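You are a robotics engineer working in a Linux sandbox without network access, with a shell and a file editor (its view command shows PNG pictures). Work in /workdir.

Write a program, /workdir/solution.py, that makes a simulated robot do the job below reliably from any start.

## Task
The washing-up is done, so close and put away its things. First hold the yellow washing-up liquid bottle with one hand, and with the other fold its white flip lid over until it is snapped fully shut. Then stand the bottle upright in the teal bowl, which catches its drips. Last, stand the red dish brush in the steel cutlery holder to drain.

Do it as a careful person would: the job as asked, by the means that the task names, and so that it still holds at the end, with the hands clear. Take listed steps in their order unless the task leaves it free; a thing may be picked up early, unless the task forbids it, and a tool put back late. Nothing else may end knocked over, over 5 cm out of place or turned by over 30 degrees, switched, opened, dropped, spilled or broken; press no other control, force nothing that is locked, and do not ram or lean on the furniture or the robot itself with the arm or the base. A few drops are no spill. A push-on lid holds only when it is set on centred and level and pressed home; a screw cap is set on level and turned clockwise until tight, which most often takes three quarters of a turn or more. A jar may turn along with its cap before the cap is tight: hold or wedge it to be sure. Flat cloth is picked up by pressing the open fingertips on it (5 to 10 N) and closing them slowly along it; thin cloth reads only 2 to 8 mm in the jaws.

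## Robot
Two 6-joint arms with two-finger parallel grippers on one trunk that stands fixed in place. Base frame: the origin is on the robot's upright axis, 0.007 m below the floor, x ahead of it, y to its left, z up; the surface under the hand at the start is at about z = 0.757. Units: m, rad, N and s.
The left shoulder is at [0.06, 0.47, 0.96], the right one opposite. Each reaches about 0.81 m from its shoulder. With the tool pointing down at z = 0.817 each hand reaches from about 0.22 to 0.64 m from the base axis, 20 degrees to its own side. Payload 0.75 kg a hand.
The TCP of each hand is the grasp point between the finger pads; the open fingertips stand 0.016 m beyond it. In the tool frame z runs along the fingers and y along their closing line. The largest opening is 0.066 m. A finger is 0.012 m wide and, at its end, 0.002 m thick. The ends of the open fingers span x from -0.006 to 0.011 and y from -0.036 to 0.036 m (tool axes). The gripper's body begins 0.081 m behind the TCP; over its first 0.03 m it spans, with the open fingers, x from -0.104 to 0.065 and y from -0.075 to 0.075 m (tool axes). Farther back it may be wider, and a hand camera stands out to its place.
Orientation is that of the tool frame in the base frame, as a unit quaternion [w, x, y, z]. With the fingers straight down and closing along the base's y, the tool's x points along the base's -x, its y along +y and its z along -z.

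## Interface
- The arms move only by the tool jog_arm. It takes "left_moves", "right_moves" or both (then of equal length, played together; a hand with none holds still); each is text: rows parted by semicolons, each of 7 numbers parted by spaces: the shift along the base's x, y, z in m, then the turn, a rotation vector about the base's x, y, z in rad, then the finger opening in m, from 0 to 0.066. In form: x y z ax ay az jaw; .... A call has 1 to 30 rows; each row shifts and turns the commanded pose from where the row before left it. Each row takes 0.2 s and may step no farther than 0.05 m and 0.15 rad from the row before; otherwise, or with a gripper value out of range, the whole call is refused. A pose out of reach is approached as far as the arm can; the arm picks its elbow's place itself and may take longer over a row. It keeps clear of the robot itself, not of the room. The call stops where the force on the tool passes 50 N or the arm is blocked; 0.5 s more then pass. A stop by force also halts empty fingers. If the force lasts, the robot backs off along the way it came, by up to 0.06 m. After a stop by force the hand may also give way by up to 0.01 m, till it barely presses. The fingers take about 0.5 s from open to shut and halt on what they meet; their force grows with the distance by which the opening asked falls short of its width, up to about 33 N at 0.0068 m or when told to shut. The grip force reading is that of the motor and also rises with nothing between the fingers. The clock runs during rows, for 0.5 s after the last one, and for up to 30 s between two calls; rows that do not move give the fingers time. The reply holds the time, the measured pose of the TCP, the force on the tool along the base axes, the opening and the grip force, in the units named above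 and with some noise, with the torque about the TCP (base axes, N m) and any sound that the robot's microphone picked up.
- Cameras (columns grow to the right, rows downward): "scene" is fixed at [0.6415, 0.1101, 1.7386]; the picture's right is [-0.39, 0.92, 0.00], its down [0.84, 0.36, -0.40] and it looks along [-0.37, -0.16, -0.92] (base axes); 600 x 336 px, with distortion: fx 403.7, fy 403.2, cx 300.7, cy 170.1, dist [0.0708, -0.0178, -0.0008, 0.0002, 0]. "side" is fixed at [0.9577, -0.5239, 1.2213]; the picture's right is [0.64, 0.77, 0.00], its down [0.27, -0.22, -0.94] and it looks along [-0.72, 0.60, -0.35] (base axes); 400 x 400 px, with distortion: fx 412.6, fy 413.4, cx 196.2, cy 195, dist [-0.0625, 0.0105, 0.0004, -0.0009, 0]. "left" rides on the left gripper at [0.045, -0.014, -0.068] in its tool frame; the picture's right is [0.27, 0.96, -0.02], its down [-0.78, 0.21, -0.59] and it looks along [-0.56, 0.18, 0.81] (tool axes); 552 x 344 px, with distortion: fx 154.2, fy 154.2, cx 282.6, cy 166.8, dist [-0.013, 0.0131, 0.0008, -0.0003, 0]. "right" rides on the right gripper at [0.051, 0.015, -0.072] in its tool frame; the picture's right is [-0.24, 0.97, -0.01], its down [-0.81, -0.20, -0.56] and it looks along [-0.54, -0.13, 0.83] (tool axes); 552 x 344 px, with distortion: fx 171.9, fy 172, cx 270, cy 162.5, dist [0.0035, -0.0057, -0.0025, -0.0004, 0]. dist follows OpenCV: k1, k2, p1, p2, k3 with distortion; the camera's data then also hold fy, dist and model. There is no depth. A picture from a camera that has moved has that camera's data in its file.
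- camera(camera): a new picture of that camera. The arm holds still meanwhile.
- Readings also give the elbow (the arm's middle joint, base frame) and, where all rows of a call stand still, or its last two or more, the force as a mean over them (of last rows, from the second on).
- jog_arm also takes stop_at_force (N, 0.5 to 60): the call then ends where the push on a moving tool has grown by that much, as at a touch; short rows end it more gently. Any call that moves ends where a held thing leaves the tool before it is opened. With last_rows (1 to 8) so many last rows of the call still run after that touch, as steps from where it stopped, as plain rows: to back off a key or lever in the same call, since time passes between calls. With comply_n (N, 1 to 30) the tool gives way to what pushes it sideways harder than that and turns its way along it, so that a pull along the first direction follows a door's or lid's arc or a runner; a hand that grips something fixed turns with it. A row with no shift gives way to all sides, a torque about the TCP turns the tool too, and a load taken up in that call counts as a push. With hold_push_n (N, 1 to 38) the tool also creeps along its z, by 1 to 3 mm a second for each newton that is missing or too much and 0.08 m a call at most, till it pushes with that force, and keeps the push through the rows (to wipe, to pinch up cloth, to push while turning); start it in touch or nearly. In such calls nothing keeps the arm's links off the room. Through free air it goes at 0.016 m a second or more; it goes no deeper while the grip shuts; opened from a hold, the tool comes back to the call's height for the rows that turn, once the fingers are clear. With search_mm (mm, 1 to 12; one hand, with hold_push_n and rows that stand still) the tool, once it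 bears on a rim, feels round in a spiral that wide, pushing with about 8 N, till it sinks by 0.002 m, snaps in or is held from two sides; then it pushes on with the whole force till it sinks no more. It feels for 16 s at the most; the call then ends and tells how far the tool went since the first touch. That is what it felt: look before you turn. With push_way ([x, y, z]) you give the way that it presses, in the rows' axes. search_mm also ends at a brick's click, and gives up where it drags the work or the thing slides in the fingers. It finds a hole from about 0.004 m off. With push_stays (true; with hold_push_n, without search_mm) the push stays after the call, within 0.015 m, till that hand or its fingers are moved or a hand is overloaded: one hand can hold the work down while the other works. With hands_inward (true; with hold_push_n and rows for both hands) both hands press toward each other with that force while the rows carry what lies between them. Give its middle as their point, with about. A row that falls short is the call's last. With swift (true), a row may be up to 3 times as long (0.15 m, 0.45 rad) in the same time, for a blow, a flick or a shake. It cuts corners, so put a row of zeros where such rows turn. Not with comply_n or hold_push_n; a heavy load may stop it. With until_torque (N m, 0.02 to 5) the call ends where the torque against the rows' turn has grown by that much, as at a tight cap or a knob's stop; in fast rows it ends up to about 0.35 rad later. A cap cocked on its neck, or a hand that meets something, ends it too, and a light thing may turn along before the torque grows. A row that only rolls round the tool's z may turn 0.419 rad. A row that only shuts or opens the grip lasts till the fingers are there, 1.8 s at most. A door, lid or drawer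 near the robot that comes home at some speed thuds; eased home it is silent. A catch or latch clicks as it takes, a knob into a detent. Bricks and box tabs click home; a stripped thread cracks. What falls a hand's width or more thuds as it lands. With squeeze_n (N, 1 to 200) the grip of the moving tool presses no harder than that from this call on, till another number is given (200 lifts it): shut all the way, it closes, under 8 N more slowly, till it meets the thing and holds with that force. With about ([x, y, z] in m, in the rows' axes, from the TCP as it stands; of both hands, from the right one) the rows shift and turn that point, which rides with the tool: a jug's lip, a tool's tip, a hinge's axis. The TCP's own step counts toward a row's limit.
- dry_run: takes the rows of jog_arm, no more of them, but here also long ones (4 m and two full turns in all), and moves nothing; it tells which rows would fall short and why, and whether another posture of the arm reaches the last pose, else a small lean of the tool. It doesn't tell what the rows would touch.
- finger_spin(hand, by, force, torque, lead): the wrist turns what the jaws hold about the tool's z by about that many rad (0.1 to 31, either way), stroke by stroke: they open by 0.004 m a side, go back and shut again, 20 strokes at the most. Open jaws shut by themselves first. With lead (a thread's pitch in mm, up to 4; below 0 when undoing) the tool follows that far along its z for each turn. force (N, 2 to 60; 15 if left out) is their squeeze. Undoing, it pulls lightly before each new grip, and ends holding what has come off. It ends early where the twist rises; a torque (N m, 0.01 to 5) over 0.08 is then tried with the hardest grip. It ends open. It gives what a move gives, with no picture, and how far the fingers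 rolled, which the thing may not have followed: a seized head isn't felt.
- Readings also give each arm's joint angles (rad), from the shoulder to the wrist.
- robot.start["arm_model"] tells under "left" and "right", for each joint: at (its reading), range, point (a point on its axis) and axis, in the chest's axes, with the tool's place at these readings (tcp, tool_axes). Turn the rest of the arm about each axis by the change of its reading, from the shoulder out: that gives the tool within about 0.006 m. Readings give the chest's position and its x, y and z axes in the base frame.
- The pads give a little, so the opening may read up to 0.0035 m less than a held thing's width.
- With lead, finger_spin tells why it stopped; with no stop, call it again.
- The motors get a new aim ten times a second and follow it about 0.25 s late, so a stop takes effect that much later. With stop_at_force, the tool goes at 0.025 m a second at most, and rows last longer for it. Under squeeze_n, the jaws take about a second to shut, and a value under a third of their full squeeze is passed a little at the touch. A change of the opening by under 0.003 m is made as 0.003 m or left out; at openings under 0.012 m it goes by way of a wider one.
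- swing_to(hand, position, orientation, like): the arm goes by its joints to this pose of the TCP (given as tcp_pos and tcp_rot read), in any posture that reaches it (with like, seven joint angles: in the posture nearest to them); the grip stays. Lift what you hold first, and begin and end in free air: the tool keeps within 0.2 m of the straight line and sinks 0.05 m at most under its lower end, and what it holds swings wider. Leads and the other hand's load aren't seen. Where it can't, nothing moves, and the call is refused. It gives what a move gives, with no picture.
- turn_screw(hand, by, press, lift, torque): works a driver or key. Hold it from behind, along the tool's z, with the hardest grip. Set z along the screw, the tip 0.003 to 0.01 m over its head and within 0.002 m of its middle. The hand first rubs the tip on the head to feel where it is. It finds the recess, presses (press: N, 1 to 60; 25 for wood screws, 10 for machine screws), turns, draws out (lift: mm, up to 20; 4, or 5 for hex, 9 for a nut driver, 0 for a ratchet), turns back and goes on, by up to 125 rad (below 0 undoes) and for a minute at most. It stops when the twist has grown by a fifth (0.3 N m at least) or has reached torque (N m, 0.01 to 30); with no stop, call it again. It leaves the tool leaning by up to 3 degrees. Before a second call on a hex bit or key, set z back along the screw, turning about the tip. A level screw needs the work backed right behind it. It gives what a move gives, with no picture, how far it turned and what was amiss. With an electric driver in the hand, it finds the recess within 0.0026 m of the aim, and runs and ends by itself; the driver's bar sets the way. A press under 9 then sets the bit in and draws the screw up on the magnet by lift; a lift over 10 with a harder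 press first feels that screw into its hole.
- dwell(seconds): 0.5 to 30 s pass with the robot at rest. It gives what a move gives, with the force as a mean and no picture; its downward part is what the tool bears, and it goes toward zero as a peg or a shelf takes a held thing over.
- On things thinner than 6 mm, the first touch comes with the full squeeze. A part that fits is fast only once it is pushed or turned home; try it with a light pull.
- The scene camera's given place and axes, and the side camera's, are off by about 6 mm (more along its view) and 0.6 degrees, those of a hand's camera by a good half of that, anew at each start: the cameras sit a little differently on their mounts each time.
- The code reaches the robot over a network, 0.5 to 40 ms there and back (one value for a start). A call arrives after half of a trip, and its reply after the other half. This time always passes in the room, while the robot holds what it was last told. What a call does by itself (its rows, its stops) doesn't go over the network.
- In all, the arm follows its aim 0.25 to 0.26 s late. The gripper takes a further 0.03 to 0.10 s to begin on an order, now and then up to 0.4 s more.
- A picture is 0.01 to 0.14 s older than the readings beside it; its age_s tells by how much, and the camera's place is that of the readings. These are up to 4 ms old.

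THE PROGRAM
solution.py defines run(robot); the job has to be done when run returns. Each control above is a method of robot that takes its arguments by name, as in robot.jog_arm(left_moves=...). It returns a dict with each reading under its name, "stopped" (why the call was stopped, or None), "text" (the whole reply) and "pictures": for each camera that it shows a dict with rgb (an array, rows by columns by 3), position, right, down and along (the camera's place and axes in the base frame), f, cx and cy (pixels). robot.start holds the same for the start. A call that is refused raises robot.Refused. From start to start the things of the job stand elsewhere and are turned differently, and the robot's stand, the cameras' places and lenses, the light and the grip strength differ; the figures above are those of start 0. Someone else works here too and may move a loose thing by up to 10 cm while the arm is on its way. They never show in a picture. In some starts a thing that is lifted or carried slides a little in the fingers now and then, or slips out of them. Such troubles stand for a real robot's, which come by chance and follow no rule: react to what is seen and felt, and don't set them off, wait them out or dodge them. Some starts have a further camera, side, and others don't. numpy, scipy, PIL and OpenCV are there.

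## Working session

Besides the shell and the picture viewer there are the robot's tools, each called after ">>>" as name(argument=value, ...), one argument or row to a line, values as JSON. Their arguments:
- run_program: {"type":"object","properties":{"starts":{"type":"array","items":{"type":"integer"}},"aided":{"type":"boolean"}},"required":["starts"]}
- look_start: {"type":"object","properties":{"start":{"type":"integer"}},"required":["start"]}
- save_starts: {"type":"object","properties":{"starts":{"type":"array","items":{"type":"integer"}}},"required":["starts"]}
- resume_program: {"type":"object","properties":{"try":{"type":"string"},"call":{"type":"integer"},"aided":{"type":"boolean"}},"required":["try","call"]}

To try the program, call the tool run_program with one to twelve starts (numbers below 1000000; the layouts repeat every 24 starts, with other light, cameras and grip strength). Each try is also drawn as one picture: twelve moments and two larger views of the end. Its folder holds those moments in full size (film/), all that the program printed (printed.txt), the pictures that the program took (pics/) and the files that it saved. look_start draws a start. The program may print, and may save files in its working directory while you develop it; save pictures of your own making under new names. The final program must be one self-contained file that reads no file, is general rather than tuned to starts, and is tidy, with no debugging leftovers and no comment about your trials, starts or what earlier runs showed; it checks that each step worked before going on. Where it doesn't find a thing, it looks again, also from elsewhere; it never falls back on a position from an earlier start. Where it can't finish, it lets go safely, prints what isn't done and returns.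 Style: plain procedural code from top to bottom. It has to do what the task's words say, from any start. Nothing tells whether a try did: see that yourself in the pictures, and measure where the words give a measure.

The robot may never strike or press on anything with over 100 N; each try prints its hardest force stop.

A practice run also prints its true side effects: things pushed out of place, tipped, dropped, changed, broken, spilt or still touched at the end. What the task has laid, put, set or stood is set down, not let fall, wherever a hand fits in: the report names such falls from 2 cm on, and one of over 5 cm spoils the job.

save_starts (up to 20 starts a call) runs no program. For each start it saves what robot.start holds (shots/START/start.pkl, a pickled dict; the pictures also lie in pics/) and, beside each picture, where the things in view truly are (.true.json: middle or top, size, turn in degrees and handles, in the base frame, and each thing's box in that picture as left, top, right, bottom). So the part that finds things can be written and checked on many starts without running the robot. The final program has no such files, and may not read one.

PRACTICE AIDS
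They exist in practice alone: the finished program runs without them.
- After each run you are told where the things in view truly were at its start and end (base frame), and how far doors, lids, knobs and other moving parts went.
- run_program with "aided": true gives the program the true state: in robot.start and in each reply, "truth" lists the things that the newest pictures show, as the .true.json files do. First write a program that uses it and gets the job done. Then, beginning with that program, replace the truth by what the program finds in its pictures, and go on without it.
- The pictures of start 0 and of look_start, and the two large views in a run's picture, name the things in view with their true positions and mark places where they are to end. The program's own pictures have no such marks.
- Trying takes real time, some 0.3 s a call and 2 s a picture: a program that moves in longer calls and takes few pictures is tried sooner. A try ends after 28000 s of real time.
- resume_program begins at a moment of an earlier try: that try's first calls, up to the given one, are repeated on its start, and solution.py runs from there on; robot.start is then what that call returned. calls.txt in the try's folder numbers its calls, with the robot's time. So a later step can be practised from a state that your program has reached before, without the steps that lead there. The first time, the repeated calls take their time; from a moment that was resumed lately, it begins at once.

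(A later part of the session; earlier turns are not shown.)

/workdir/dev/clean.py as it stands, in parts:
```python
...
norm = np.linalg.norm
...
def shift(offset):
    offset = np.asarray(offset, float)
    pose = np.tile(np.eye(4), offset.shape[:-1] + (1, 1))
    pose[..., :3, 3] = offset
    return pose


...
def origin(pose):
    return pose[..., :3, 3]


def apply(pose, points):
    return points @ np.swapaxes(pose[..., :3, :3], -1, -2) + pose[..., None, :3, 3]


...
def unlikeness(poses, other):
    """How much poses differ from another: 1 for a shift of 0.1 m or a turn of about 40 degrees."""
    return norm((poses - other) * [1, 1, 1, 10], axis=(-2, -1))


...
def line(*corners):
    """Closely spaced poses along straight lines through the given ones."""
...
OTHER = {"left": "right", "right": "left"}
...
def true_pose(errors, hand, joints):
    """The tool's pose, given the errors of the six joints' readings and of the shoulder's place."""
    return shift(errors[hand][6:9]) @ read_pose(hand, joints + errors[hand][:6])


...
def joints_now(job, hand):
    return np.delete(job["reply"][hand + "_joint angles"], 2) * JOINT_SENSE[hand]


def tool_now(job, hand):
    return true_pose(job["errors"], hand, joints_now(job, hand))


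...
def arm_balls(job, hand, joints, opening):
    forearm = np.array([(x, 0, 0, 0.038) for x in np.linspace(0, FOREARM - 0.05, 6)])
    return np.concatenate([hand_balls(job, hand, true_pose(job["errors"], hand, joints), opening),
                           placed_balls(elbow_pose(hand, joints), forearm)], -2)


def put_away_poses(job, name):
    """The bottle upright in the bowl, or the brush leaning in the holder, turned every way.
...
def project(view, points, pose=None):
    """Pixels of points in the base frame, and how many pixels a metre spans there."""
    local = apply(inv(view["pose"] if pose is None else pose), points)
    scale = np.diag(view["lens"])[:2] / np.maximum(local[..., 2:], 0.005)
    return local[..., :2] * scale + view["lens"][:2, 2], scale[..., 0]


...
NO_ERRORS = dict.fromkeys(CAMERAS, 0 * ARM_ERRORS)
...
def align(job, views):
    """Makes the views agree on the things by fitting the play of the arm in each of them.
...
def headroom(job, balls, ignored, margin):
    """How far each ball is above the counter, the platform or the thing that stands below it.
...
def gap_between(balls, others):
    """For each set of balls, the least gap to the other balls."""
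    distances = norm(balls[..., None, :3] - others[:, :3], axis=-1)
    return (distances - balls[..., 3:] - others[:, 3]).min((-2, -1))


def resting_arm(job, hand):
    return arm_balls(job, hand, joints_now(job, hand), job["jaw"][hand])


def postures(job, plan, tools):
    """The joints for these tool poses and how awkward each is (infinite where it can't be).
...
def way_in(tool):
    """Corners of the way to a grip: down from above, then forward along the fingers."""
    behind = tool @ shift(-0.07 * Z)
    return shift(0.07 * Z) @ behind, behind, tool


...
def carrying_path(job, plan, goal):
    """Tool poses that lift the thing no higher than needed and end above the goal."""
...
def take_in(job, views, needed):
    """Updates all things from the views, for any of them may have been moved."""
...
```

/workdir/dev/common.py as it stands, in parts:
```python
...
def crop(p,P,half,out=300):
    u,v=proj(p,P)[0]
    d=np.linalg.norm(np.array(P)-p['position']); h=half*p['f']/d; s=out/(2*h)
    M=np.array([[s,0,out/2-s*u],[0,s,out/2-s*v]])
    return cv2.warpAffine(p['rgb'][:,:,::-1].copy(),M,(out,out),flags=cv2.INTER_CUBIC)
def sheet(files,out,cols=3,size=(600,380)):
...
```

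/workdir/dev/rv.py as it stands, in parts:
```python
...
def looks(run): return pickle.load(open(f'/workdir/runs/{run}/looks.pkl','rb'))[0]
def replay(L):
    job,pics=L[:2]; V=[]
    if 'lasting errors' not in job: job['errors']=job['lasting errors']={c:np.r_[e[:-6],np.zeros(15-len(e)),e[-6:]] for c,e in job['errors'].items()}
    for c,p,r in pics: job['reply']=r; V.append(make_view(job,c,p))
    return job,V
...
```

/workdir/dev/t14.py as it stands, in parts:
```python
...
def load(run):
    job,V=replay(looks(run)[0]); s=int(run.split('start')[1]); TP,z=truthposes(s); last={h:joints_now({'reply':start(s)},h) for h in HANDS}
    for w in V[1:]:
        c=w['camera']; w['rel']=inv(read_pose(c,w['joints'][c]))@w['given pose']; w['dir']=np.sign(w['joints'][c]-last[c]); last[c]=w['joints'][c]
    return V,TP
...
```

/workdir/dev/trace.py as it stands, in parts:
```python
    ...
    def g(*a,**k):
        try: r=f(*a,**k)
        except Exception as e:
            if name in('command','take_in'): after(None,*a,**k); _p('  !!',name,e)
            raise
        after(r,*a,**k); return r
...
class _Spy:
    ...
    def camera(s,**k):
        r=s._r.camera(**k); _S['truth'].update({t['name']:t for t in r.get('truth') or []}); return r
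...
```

View /workdir/pics/a.png

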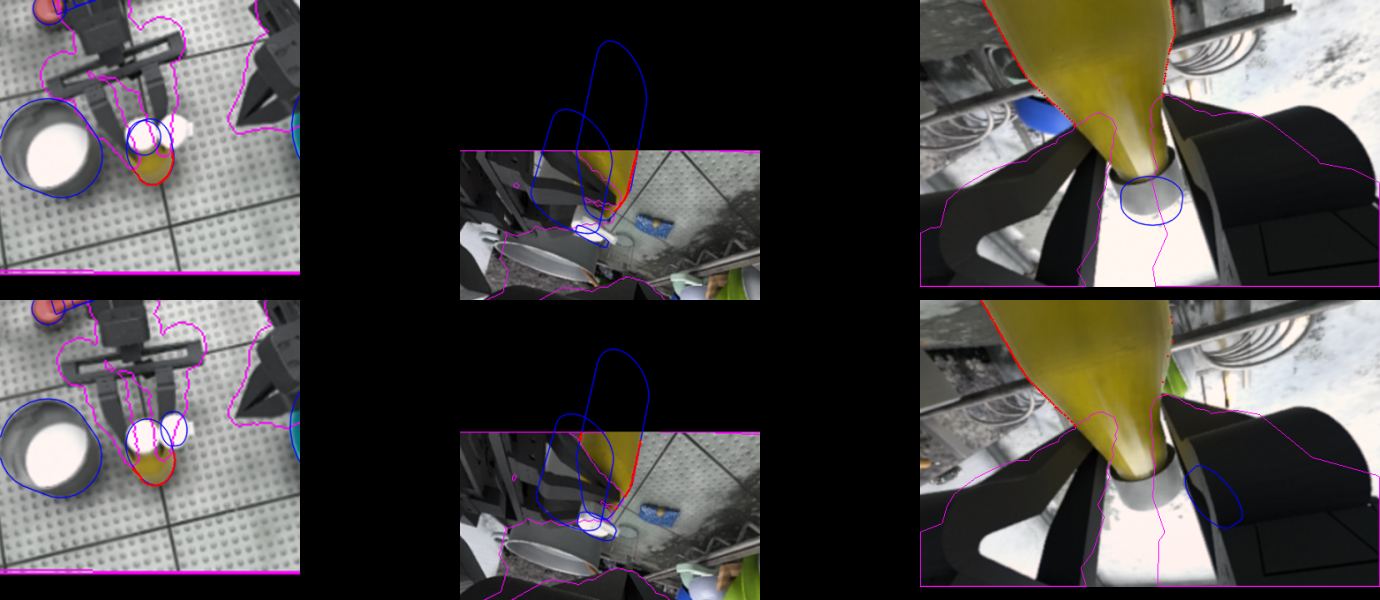

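```bash
cd /workdir; for f in runs/01[0-4]_*/trace.txt; do grep -A1 -m1 click $f | tail -1 | sed -E 's/.* e (\[[^ ]*\]) .* F (\[[^ ]*\]).*/\2/' | cut -c1-16; done | tr '\n' ' '; cd dev; cat > t22.py <<'E'
from rv import *
for a in sys.argv[1:]:
    run,i=a.split(':'); job,V=replay(looks(run)[int(i)]); take_in(job,V,()); h=job['held']; hand=h['hand']
    q=joints_now(job,hand); T=tool_now(job,hand); b=arm_balls(job,hand,q,h['jaw'])
    print(a,'q',q,'dir',T[:3,2],'head',headroom(job,b,h['name'],.005).min().round(3),'gap',gap_between(b,resting_arm(job,OTHER[hand])).round(3),'cost',postures(job,h,T[None])[1])
    G=put_away_poses(job,h['name']); j,c=postures(job,h,G@h['grip']); print(np.isfinite(c).sum(),'goals')
    k=unlikeness(G,h['goal']).argmin(); p=carrying_path(job,h,G[k]); p=np.concatenate([p,line(p[-1],*way_in(G[k]@h['grip'])[::-1])]); j,c=postures(job,h,p); print(np.isfinite(c)*1,j[~np.isfinite(c)][:2],p[~np.isfinite(c)][:1,:3,2])
E
grep -E 'LOOK|PLAN' ../runs/014_start30/trace.txt | cut -c1-40 | sed -n 9,16p; python t22.py 014_start34:21
```

```text
[-22,23,-6] [-23,24,-3] [-12,-13,0] [4,1,7] [2,-2,9] [20,-12,0] [0,-3,7] [6,3,8] [-13,12,-2] [-18,-13,-2] [-11,16,-1] [-17,-23,-4] [2,1,4] [-12,-8,-1] [-11,13,-1] [-13,-13,0] [-11,25,0] [-12,17,-2] [-14,15,-3] [-14,22,-2] [3,2,7] [5,8,10] [0,3,9] [-16,-23,-1]   !! command the [3,0,8] [-14,-16,0] [-9,11,1] [-11,14,0] LOOK 7 150.9 bote[-5,0,0]y-154 t0 q0.96 
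LOOK 8 163.7 bote[-2,0,0]y-145 t0 q1.00 
PLAN bottle right b-1 m0.02 c0.2 q[ 1.3 
LOOK 9 171.7 bote[-3,0,0]y-146 t0 q0.98 
LOOK 10 178.9 bote[-3,0,-1]y-147 t0 q1.0
LOOK 11 193.6 bote[-4,1,-1]y-107 t6 q0.6
LOOK 12 205.5 bote[-3,-1,19]y-120 t2 q0.
LOOK 13 256.8 bote[-3,-1,-1]y-106 t0 q0.
014_start34:21 q [ 1.03  0.31  1.64 -1.41  1.38  1.7 ] dir [ 0.87 -0.43 -0.23] head 0.183 gap 0.09 cost [0.38]
6 goals
[1 1 1 1 1 1 1 1 1 1 1 1 1 1 1 1 1 1 1 1 1 1 1 1 1 0 0 1 1 1 1 1 1 1 1 1 1] [[ 0.98  0.47  1.99 -1.72  1.06  2.38]
 [ 0.98  0.5   1.99 -1.74  1.06  2.43]] [[ 0.94 -0.18 -0.29]]
```

```bash
cd /workdir; grep -nE ' 1(69|7[0-3])\.[0-9]' runs/014_start34/calls.txt | cut -c1-110; cd dev; python t22.py 014_start30:11 014_start30:12; cat > ../solution.py <<'E'
import numpy as np
def run(robot):
    def p(r): print(r['t'],r['left_tcp_pos'],r['left_force'],r.get('heard'),r['stopped'],[k+str(v)[:150] for k,v in r.items() if 'push' in k or 'reach' in k])
    p(robot.start)
    for c in ('scene','left','right'):
        r=robot.camera(camera=c)
        print([(t['centre'],t.get('now')) for t in r['truth'] if 'flip' in t['name'] or 'liquid' in t['name']])
    for f in (12,22,32):
        p(robot.jog_arm(left_moves='0 0 0 0 0 0 0;'*7+'0 0 0 0 0 0 0',hold_push_n=f,push_way=[0,0,-1]))
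    p(robot.dwell(seconds=1))
    p(robot.jog_arm(left_moves='0 0 0.01 0 0 0 0;0 0 0.01 0 0 0 0'))
E
```

```text
131:131 169.1 s jog_arm
132:132 169.9 s jog_arm
133:133 171.4 s jog_arm
134:134 172.8 s jog_arm
135:135 173.8 s jog_arm
014_start30:11 q [ 1.2   0.52  1.57  1.47 -1.01 -1.15] dir [ 0.97  0.17 -0.19] head 0.126 gap 0.091 cost [0.05]
8 goals
[1 1 1 1 1 1 1 1 1 1 1 1 1 1 1 1 1 1 1 1 1 1 1 1 1 1 1 1 1] [] []
014_start30:12 q [ 1.24  0.86  1.41  1.43 -1.31 -0.93] dir [ 1.   -0.04 -0.07] head 0.017 gap 0.109 cost [0.]
0 goals
[1 1 1 1 1 1 1 1 1 1 1 1 1 1 1 1 1 1 0 0 1 1 1 1 1 1 1 1 1] [[ 1.24  0.89  1.4   1.45 -1.27 -0.94]
 [ 1.27  0.88  1.42  1.47 -1.29 -0.93]] [[ 0.99 -0.03 -0.11]]
```

>>> resume_program(
  try="014_start34",
  call=132,
  aided=true,
)

```text
start 34: the program ran to its end; ended at 179 s after 8 calls; force stops 0; side effects: dish soap lid is still touched; dish soap is still touched; picture: runs/015_start34/film.png
truly, at the start (base frame, m): washing-up liquid bottle middle [0.453, -0.105, 0.842], turned 75.0 degrees; flip lid middle [0.461, -0.072, 0.941], turned to 150.0 degrees (shut 0.0, open 150.0); bowl top [0.474, 0.14, 0.759], turned -86.0 degrees; dish brush middle [0.231, -0.103, 0.772], turned -83.0 degrees; spoon holder top [0.429, -0.212, 0.756], turned 22.0 degrees; steel spoon holder middle [0.429, -0.212, 0.81], turned 22.0 degrees; teal bowl middle [0.474, 0.14, 0.79], turned -86.0 degrees
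truly, at the end (base frame, m): washing-up liquid bottle middle [0.456, -0.107, 0.842]; flip lid middle [0.458, -0.115, 0.937], turned to -0.0 degrees (shut 0.0, open 150.0); bowl top [0.474, 0.14, 0.759], turned -86.0 degrees; dish brush middle [0.231, -0.103, 0.772], turned -83.0 degrees; spoon holder top [0.429, -0.212, 0.756], turned 22.0 degrees; steel spoon holder middle [0.429, -0.212, 0.81], turned 22.0 degrees; blue scouring sponge middle [0.614, -0.252, 0.762]; teal bowl middle [0.474, 0.14, 0.79], turned -86.0 degrees; small white bowl middle [0.77, -0.19, 0.928], turned 13.0 degrees; tumbler middle [0.588, -0.378, 0.798], turned 136.0 degrees; mint green pan middle [0.757, -0.184, 0.89], turned 155.0 degrees; green plate middle [0.815, -0.062, 0.908], turned 5.0 degrees; green bowl middle [0.821, -0.1, 0.938], turned 5.0 degrees; small white plate middle [0.814, -0.047, 0.893], turned 6.0 degrees; wooden spatula middle [0.822, -0.107, 0.849], turned -175.0 degrees; steel wok turner middle [0.506, -0.508, 0.853], turned -158.0 degrees
truly, parts that move: flip lid turns from 0 (shut) to 150 (open) degrees: 150 at the start, -0 to 150 on the way, -0 at the end
169.9 [0.4591, -0.0926, 0.9665] [-11.4, 25.9, 6.6] None None []
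[([0.456, -0.104, 0.842], None), ([0.458, -0.104, 0.947], 37.9)]
[([0.456, -0.104, 0.842], None), ([0.458, -0.104, 0.947], 37.9)]
[([0.456, -0.104, 0.842], None), ([0.458, -0.104, 0.947], 37.9)]
172.1 [0.4608, -0.0963, 0.9658] [8.0, 0.5, 16.6] None None []
174.2 [0.4626, -0.0982, 0.9625] [9.7, 2.2, 22.7] None None []
176.4 [0.4708, -0.0987, 0.9531] [6.5, 8.1, 29.7] click None []
177.9 [0.4715, -0.0989, 0.9523] [5.3, 9.0, 28.9] None None []
178.8 [0.4704, -0.0968, 0.953] [0.8, 13.1, 18.7] None None []
```

```bash
cd /workdir/dev; ls ../runs/015_start34/pics ../runs/015_start34/film | tr '\n' ' '; python - <<'E'
from common import *
import glob
ims=[]
for f in sorted(glob.glob('/workdir/runs/015_start34/pics/*.png'))[-3:]:
    im=cv2.imread(f)
    if 'scene' in f:
        p=json.load(open(f[:-4]+'.json')); p={k:np.array(v) if isinstance(v,list) else v for k,v in p.items()}; p['rgb']=im[:,:,::-1]; p.setdefault('f',p.get('fx')); im=crop(p,[.456,-.104,.94],.1,344)
    ims.append(im)
sheet(ims,'/workdir/pics/a.png',3,(480,300))
E
```

```text
../runs/015_start34/film: 00_0s.png 01_11s.png 02_29s.png 03_49s.png 04_60s.png 05_72s.png 06_92s.png 07_104s.png 08_117s.png 09_132s.png 10_163s.png 11_179s.png  ../runs/015_start34/pics: 157_scene.json 157_scene.png 158_left.json 158_left.png 159_right.json 159_right.png 
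```

View /workdir/pics/a.png

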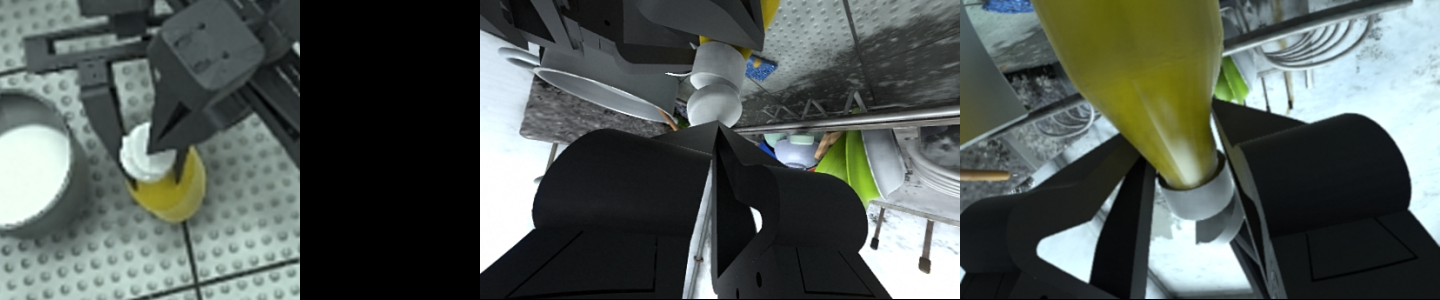

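```bash
cd /workdir/dev; cat clean.py > ../solution.py; cat >> ../solution.py <<'E'
def run(robot):
    job={'reply':robot.start,'errors':NO_ERRORS,'lens':{'left':np.array([.045,-.014,-.068]),'right':np.array([.051,.015,-.072])},'jaw':{'left':0,'right':.03}}
    a,b=resting_arm(job,'left'),resting_arm(job,'right'); g=norm(a[:,None,:3]-b[:,:3],axis=-1)-a[:,3:]-b[:,3]
    print([(int(k//len(b)),int(k%len(b)),int(g.flat[k]*1000)) for k in np.argsort(g.ravel())[:3]], g[12:].min(), g[:,12:].min())
    def p(r): print(r['t'],r['left_tcp_pos'],r['left_force'],r['right_force'],r.get('heard'),r['stopped'],[(t['centre'][:2],t.get('now')) for t in robot.camera(camera='left')['truth'] if 'flip' in t['name'] or 'liquid' in t['name']])
    p(robot.start)
    p(robot.jog_arm(left_moves='0 0.005 0.015 0 0 0 0;0 0.005 0.015 0 0 0 0'))
    p(robot.jog_arm(left_moves='0 -0.012 0 0 0 0 0'))
    for k in range(8):
        r=robot.jog_arm(left_moves='0 -0.001 -0.007 0 0 0 0'); p(r)
        if r.get('heard'): break
E
```

```text
(no output)
```

>>> resume_program(
  try="014_start34",
  call=132,
  aided=true,
)

```text
start 34: the program ran to its end; ended at 178 s after 21 calls; force stops 0; side effects: dish soap is still touched; picture: runs/016_start34/film.png
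truly, at the start (base frame, m): washing-up liquid bottle middle [0.453, -0.105, 0.842], turned 75.0 degrees; flip lid middle [0.461, -0.072, 0.941], turned to 150.0 degrees (shut 0.0, open 150.0); bowl top [0.474, 0.14, 0.759], turned -86.0 degrees; dish brush middle [0.231, -0.103, 0.772], turned -83.0 degrees; spoon holder top [0.429, -0.212, 0.756], turned 22.0 degrees; steel spoon holder middle [0.429, -0.212, 0.81], turned 22.0 degrees; teal bowl middle [0.474, 0.14, 0.79], turned -86.0 degrees
truly, at the end (base frame, m): washing-up liquid bottle middle [0.457, -0.107, 0.841]; flip lid middle [0.46, -0.112, 0.946], turned to 36.1 degrees (shut 0.0, open 150.0); bowl top [0.474, 0.14, 0.759], turned -86.0 degrees; dish brush middle [0.231, -0.103, 0.772], turned -83.0 degrees; spoon holder top [0.429, -0.212, 0.756], turned 22.0 degrees; steel spoon holder middle [0.429, -0.212, 0.81], turned 22.0 degrees; blue scouring sponge middle [0.614, -0.252, 0.762]; teal bowl middle [0.474, 0.14, 0.79], turned -86.0 degrees; tumbler middle [0.588, -0.378, 0.798], turned 136.0 degrees; small white bowl middle [0.77, -0.19, 0.928], turned 13.0 degrees; mint green pan middle [0.757, -0.184, 0.89], turned 155.0 degrees; green plate middle [0.815, -0.062, 0.908], turned 5.0 degrees; small white plate middle [0.814, -0.047, 0.893], turned 6.0 degrees; wooden spatula middle [0.822, -0.107, 0.849], turned -175.0 degrees; green bowl middle [0.821, -0.1, 0.938], turned 5.0 degrees; steel wok turner middle [0.506, -0.508, 0.853], turned -158.0 degrees
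truly, parts that move: flip lid turns from 0 (shut) to 150 (open) degrees: 150 at the start, 36.1 to 150 on the way, 36.1 at the end
[(12, 18, 5), (12, 17, 25), (10, 18, 27)] 0.005975605754593976 0.005975605754593976
169.9 [0.4591, -0.0926, 0.9665] [-11.4, 25.9, 6.6] [6.1, 2.2, -3.7] None None [([0.456, -0.104], None), ([0.458, -0.104], 37.9)]
170.9 [0.4551, -0.088, 0.9643] [5.5, -0.9, -2.2] [3.8, 5.1, -1.1] None None [([0.455, -0.102], None), ([0.455, -0.101], 36.2)]
171.6 [0.4519, -0.0987, 0.9799] [-16.4, 26.0, -4.1] [4.8, 5.7, -2.5] None None [([0.454, -0.102], None), ([0.455, -0.1], 36.1)]
172.3 [0.4527, -0.0998, 0.9803] [-3.3, 10.0, 5.3] [4.9, 4.8, -1.8] None None [([0.455, -0.102], None), ([0.456, -0.101], 36.1)]
173.1 [0.454, -0.1013, 0.9797] [6.0, -2.5, 10.4] [5.5, 5.8, -1.3] None None [([0.455, -0.103], None), ([0.456, -0.102], 36.1)]
173.8 [0.4545, -0.1023, 0.9787] [6.0, 1.2, 12.8] [3.8, 3.0, -2.5] None None [([0.455, -0.103], None), ([0.457, -0.103], 36.1)]
174.6 [0.4558, -0.1034, 0.9785] [6.1, 1.7, 15.9] [4.1, 1.5, -3.0] None None [([0.455, -0.104], None), ([0.457, -0.104], 36.1)]
175.8 [0.4566, -0.1051, 0.9781] [8.1, -1.8, 19.1] [3.9, 1.4, -5.4] None None [([0.455, -0.105], None), ([0.458, -0.106], 36.1)]
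176.6 [0.4576, -0.106, 0.9778] [5.8, 2.7, 19.2] [4.6, -0.4, -5.4] None None [([0.456, -0.106], None), ([0.459, -0.108], 36.1)]
177.3 [0.4587, -0.1072, 0.9779] [6.2, 1.8, 23.3] [5.9, -0.3, -6.8] None None [([0.456, -0.106], None), ([0.46, -0.11], 36.1)]
178.0 [0.46, -0.1082, 0.9778] [3.8, 6.2, 25.7] [6.2, -1.5, -6.1] None None [([0.457, -0.107], None), ([0.46, -0.112], 36.1)]
```

```bash
cd /workdir/dev; cat > t23.py <<'E'
from rv import *
def box(x,y,z): return np.array(list(product(x,y,z)))/1000
BOX=[box((-104,-48),(-28,28),(-81,-135)),box((-20,20),(-75,75),(-81,-100))]
ims=[]
for a in sys.argv[1:]:
    run,i,k,hand=a.split(':'); job,V=replay(looks(run)[int(i)]); align(job,V); v=V[int(k)]
    im=np.clip(255*(v['rgb']/255)**.5,0,255).astype(np.uint8)[:,:,::-1].copy()
    if hand=='p': c=np.array([.19,-.15,.8])
    else: T=true_pose(job['errors'],hand,v['joints'][hand]); c=origin(T@shift([-.02,0,-.08]))
    u,sc=project(v,c[None]); s=220/(sc[0]*.14); o=220-s*u[0]
    im=cv2.warpAffine(im,np.c_[np.eye(2)*s,o],(440,440),flags=cv2.INTER_CUBIC)
    P=lambda p:np.round(project(v,p)[0]*s+o).astype(np.int32)
    if hand=='p':
        for z,col in((job['counter'],(0,255,0)),(.835,(0,0,255))):
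            for x in (.165,.185): cv2.polylines(im,[P(np.array([[x,-.22,z],[x,-.1,z]]))],False,col,1)
    else:
        for B in BOX:
            p=P(apply(T,B))
            for m,n in product(range(8),range(8)):
                if m^n in(1,2,4): cv2.line(im,tuple(p[m].tolist()),tuple(p[n].tolist()),(0,255,0),1)
    ims.append(im)
sheet(ims,'/workdir/pics/a.png',3,(440,440))
E
python t23.py 014_start34:7:0:right 014_start34:21:1:right 014_start34:20:0:right 014_start30:11:1:right 014_start22:12:2:p 014_start22:0:0:p
```

```text
(no output)
```

View /workdir/pics/a.png

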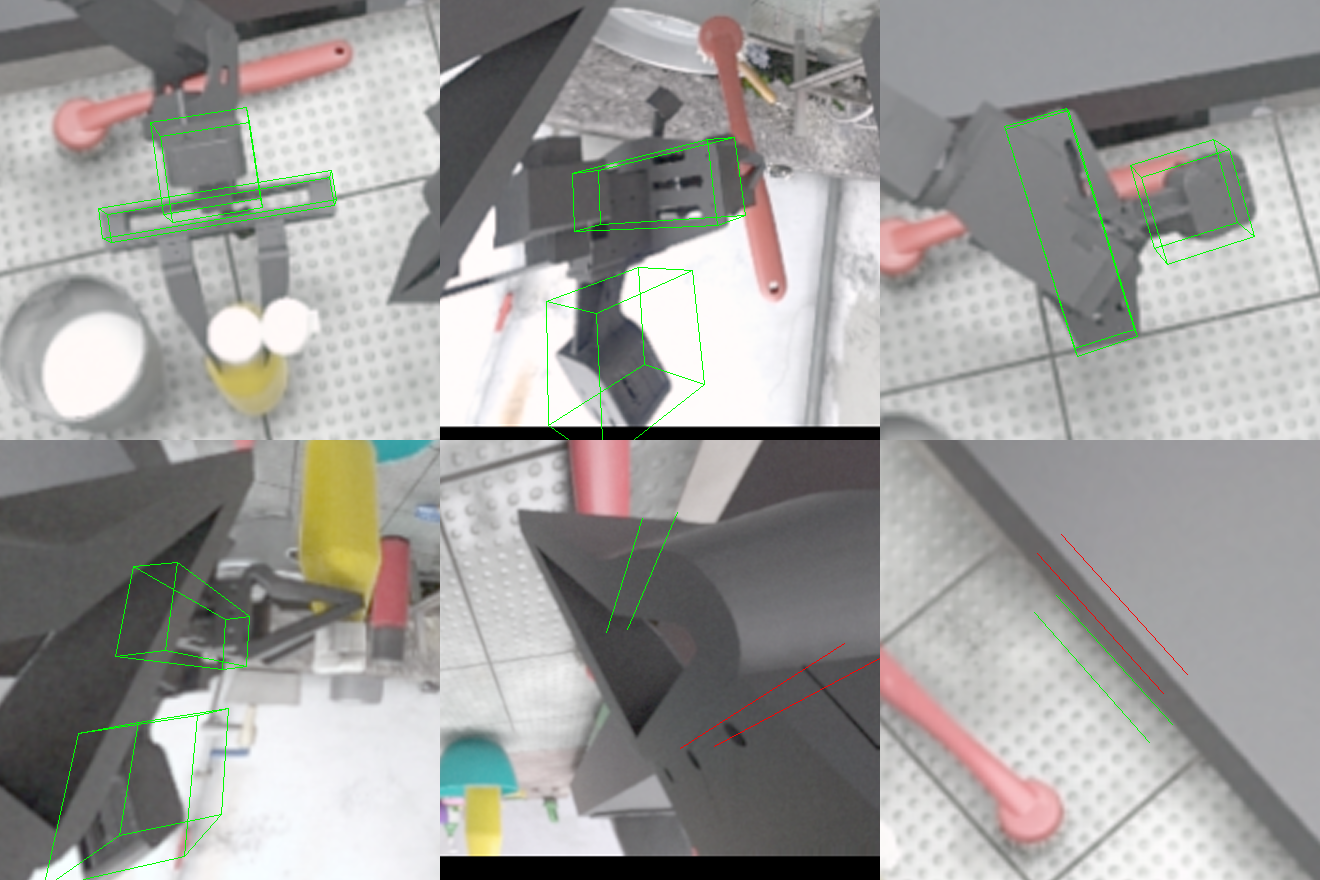

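```bash
cd /workdir/dev; python rv.py 014_start30:11:bottle 014_start30:12:bottle; grep -A7 'LOOK 10 ' ../runs/014_start30/trace.txt | tail -7 | cut -c1-90
```

```text
014_start30:11:bottle [0.32 0.44 0.33] [0.2  0.29 0.01]
014_start30:12:bottle [0.38 0.46 0.19] [0.22 0.16 0.11]
  move 182.8 r 1 [363,-154,899] e [0,0,0] r0.5 F [-5,-9,6] o 0.0656 q [ 1.67 -1.43 -0.69]
  jaw r 0.0 0.0327 9.6
  move 190.8 r 18 [417,-8,1017] e [-1,1,-10] r1.2 F [-7,-13,0] o 0.0305 q [ 1.47 -1.01 -1.
  swing 192.6 l [393,159,1015] dq1.1
LOOK 11 193.6 bote[-4,1,-1]y-107 t6 q0.69 bowe[-3,-1,0] q0.88 brue[-2,-3,-1]y85 t0 q0.93 h
  move 197.6 r 9 [417,-9,1017] e [-1,-1,-2] r0.3 F [-5,-19,-1] o 0.0273 q [ 1.5  -1.29 -1.
  move 202.2 r 1 [417,-9,915] e [-1,-3,0] r0.4 F [-6,-17,3] o 0.0273 q [ 1.44 -1.31 -0.95]
```

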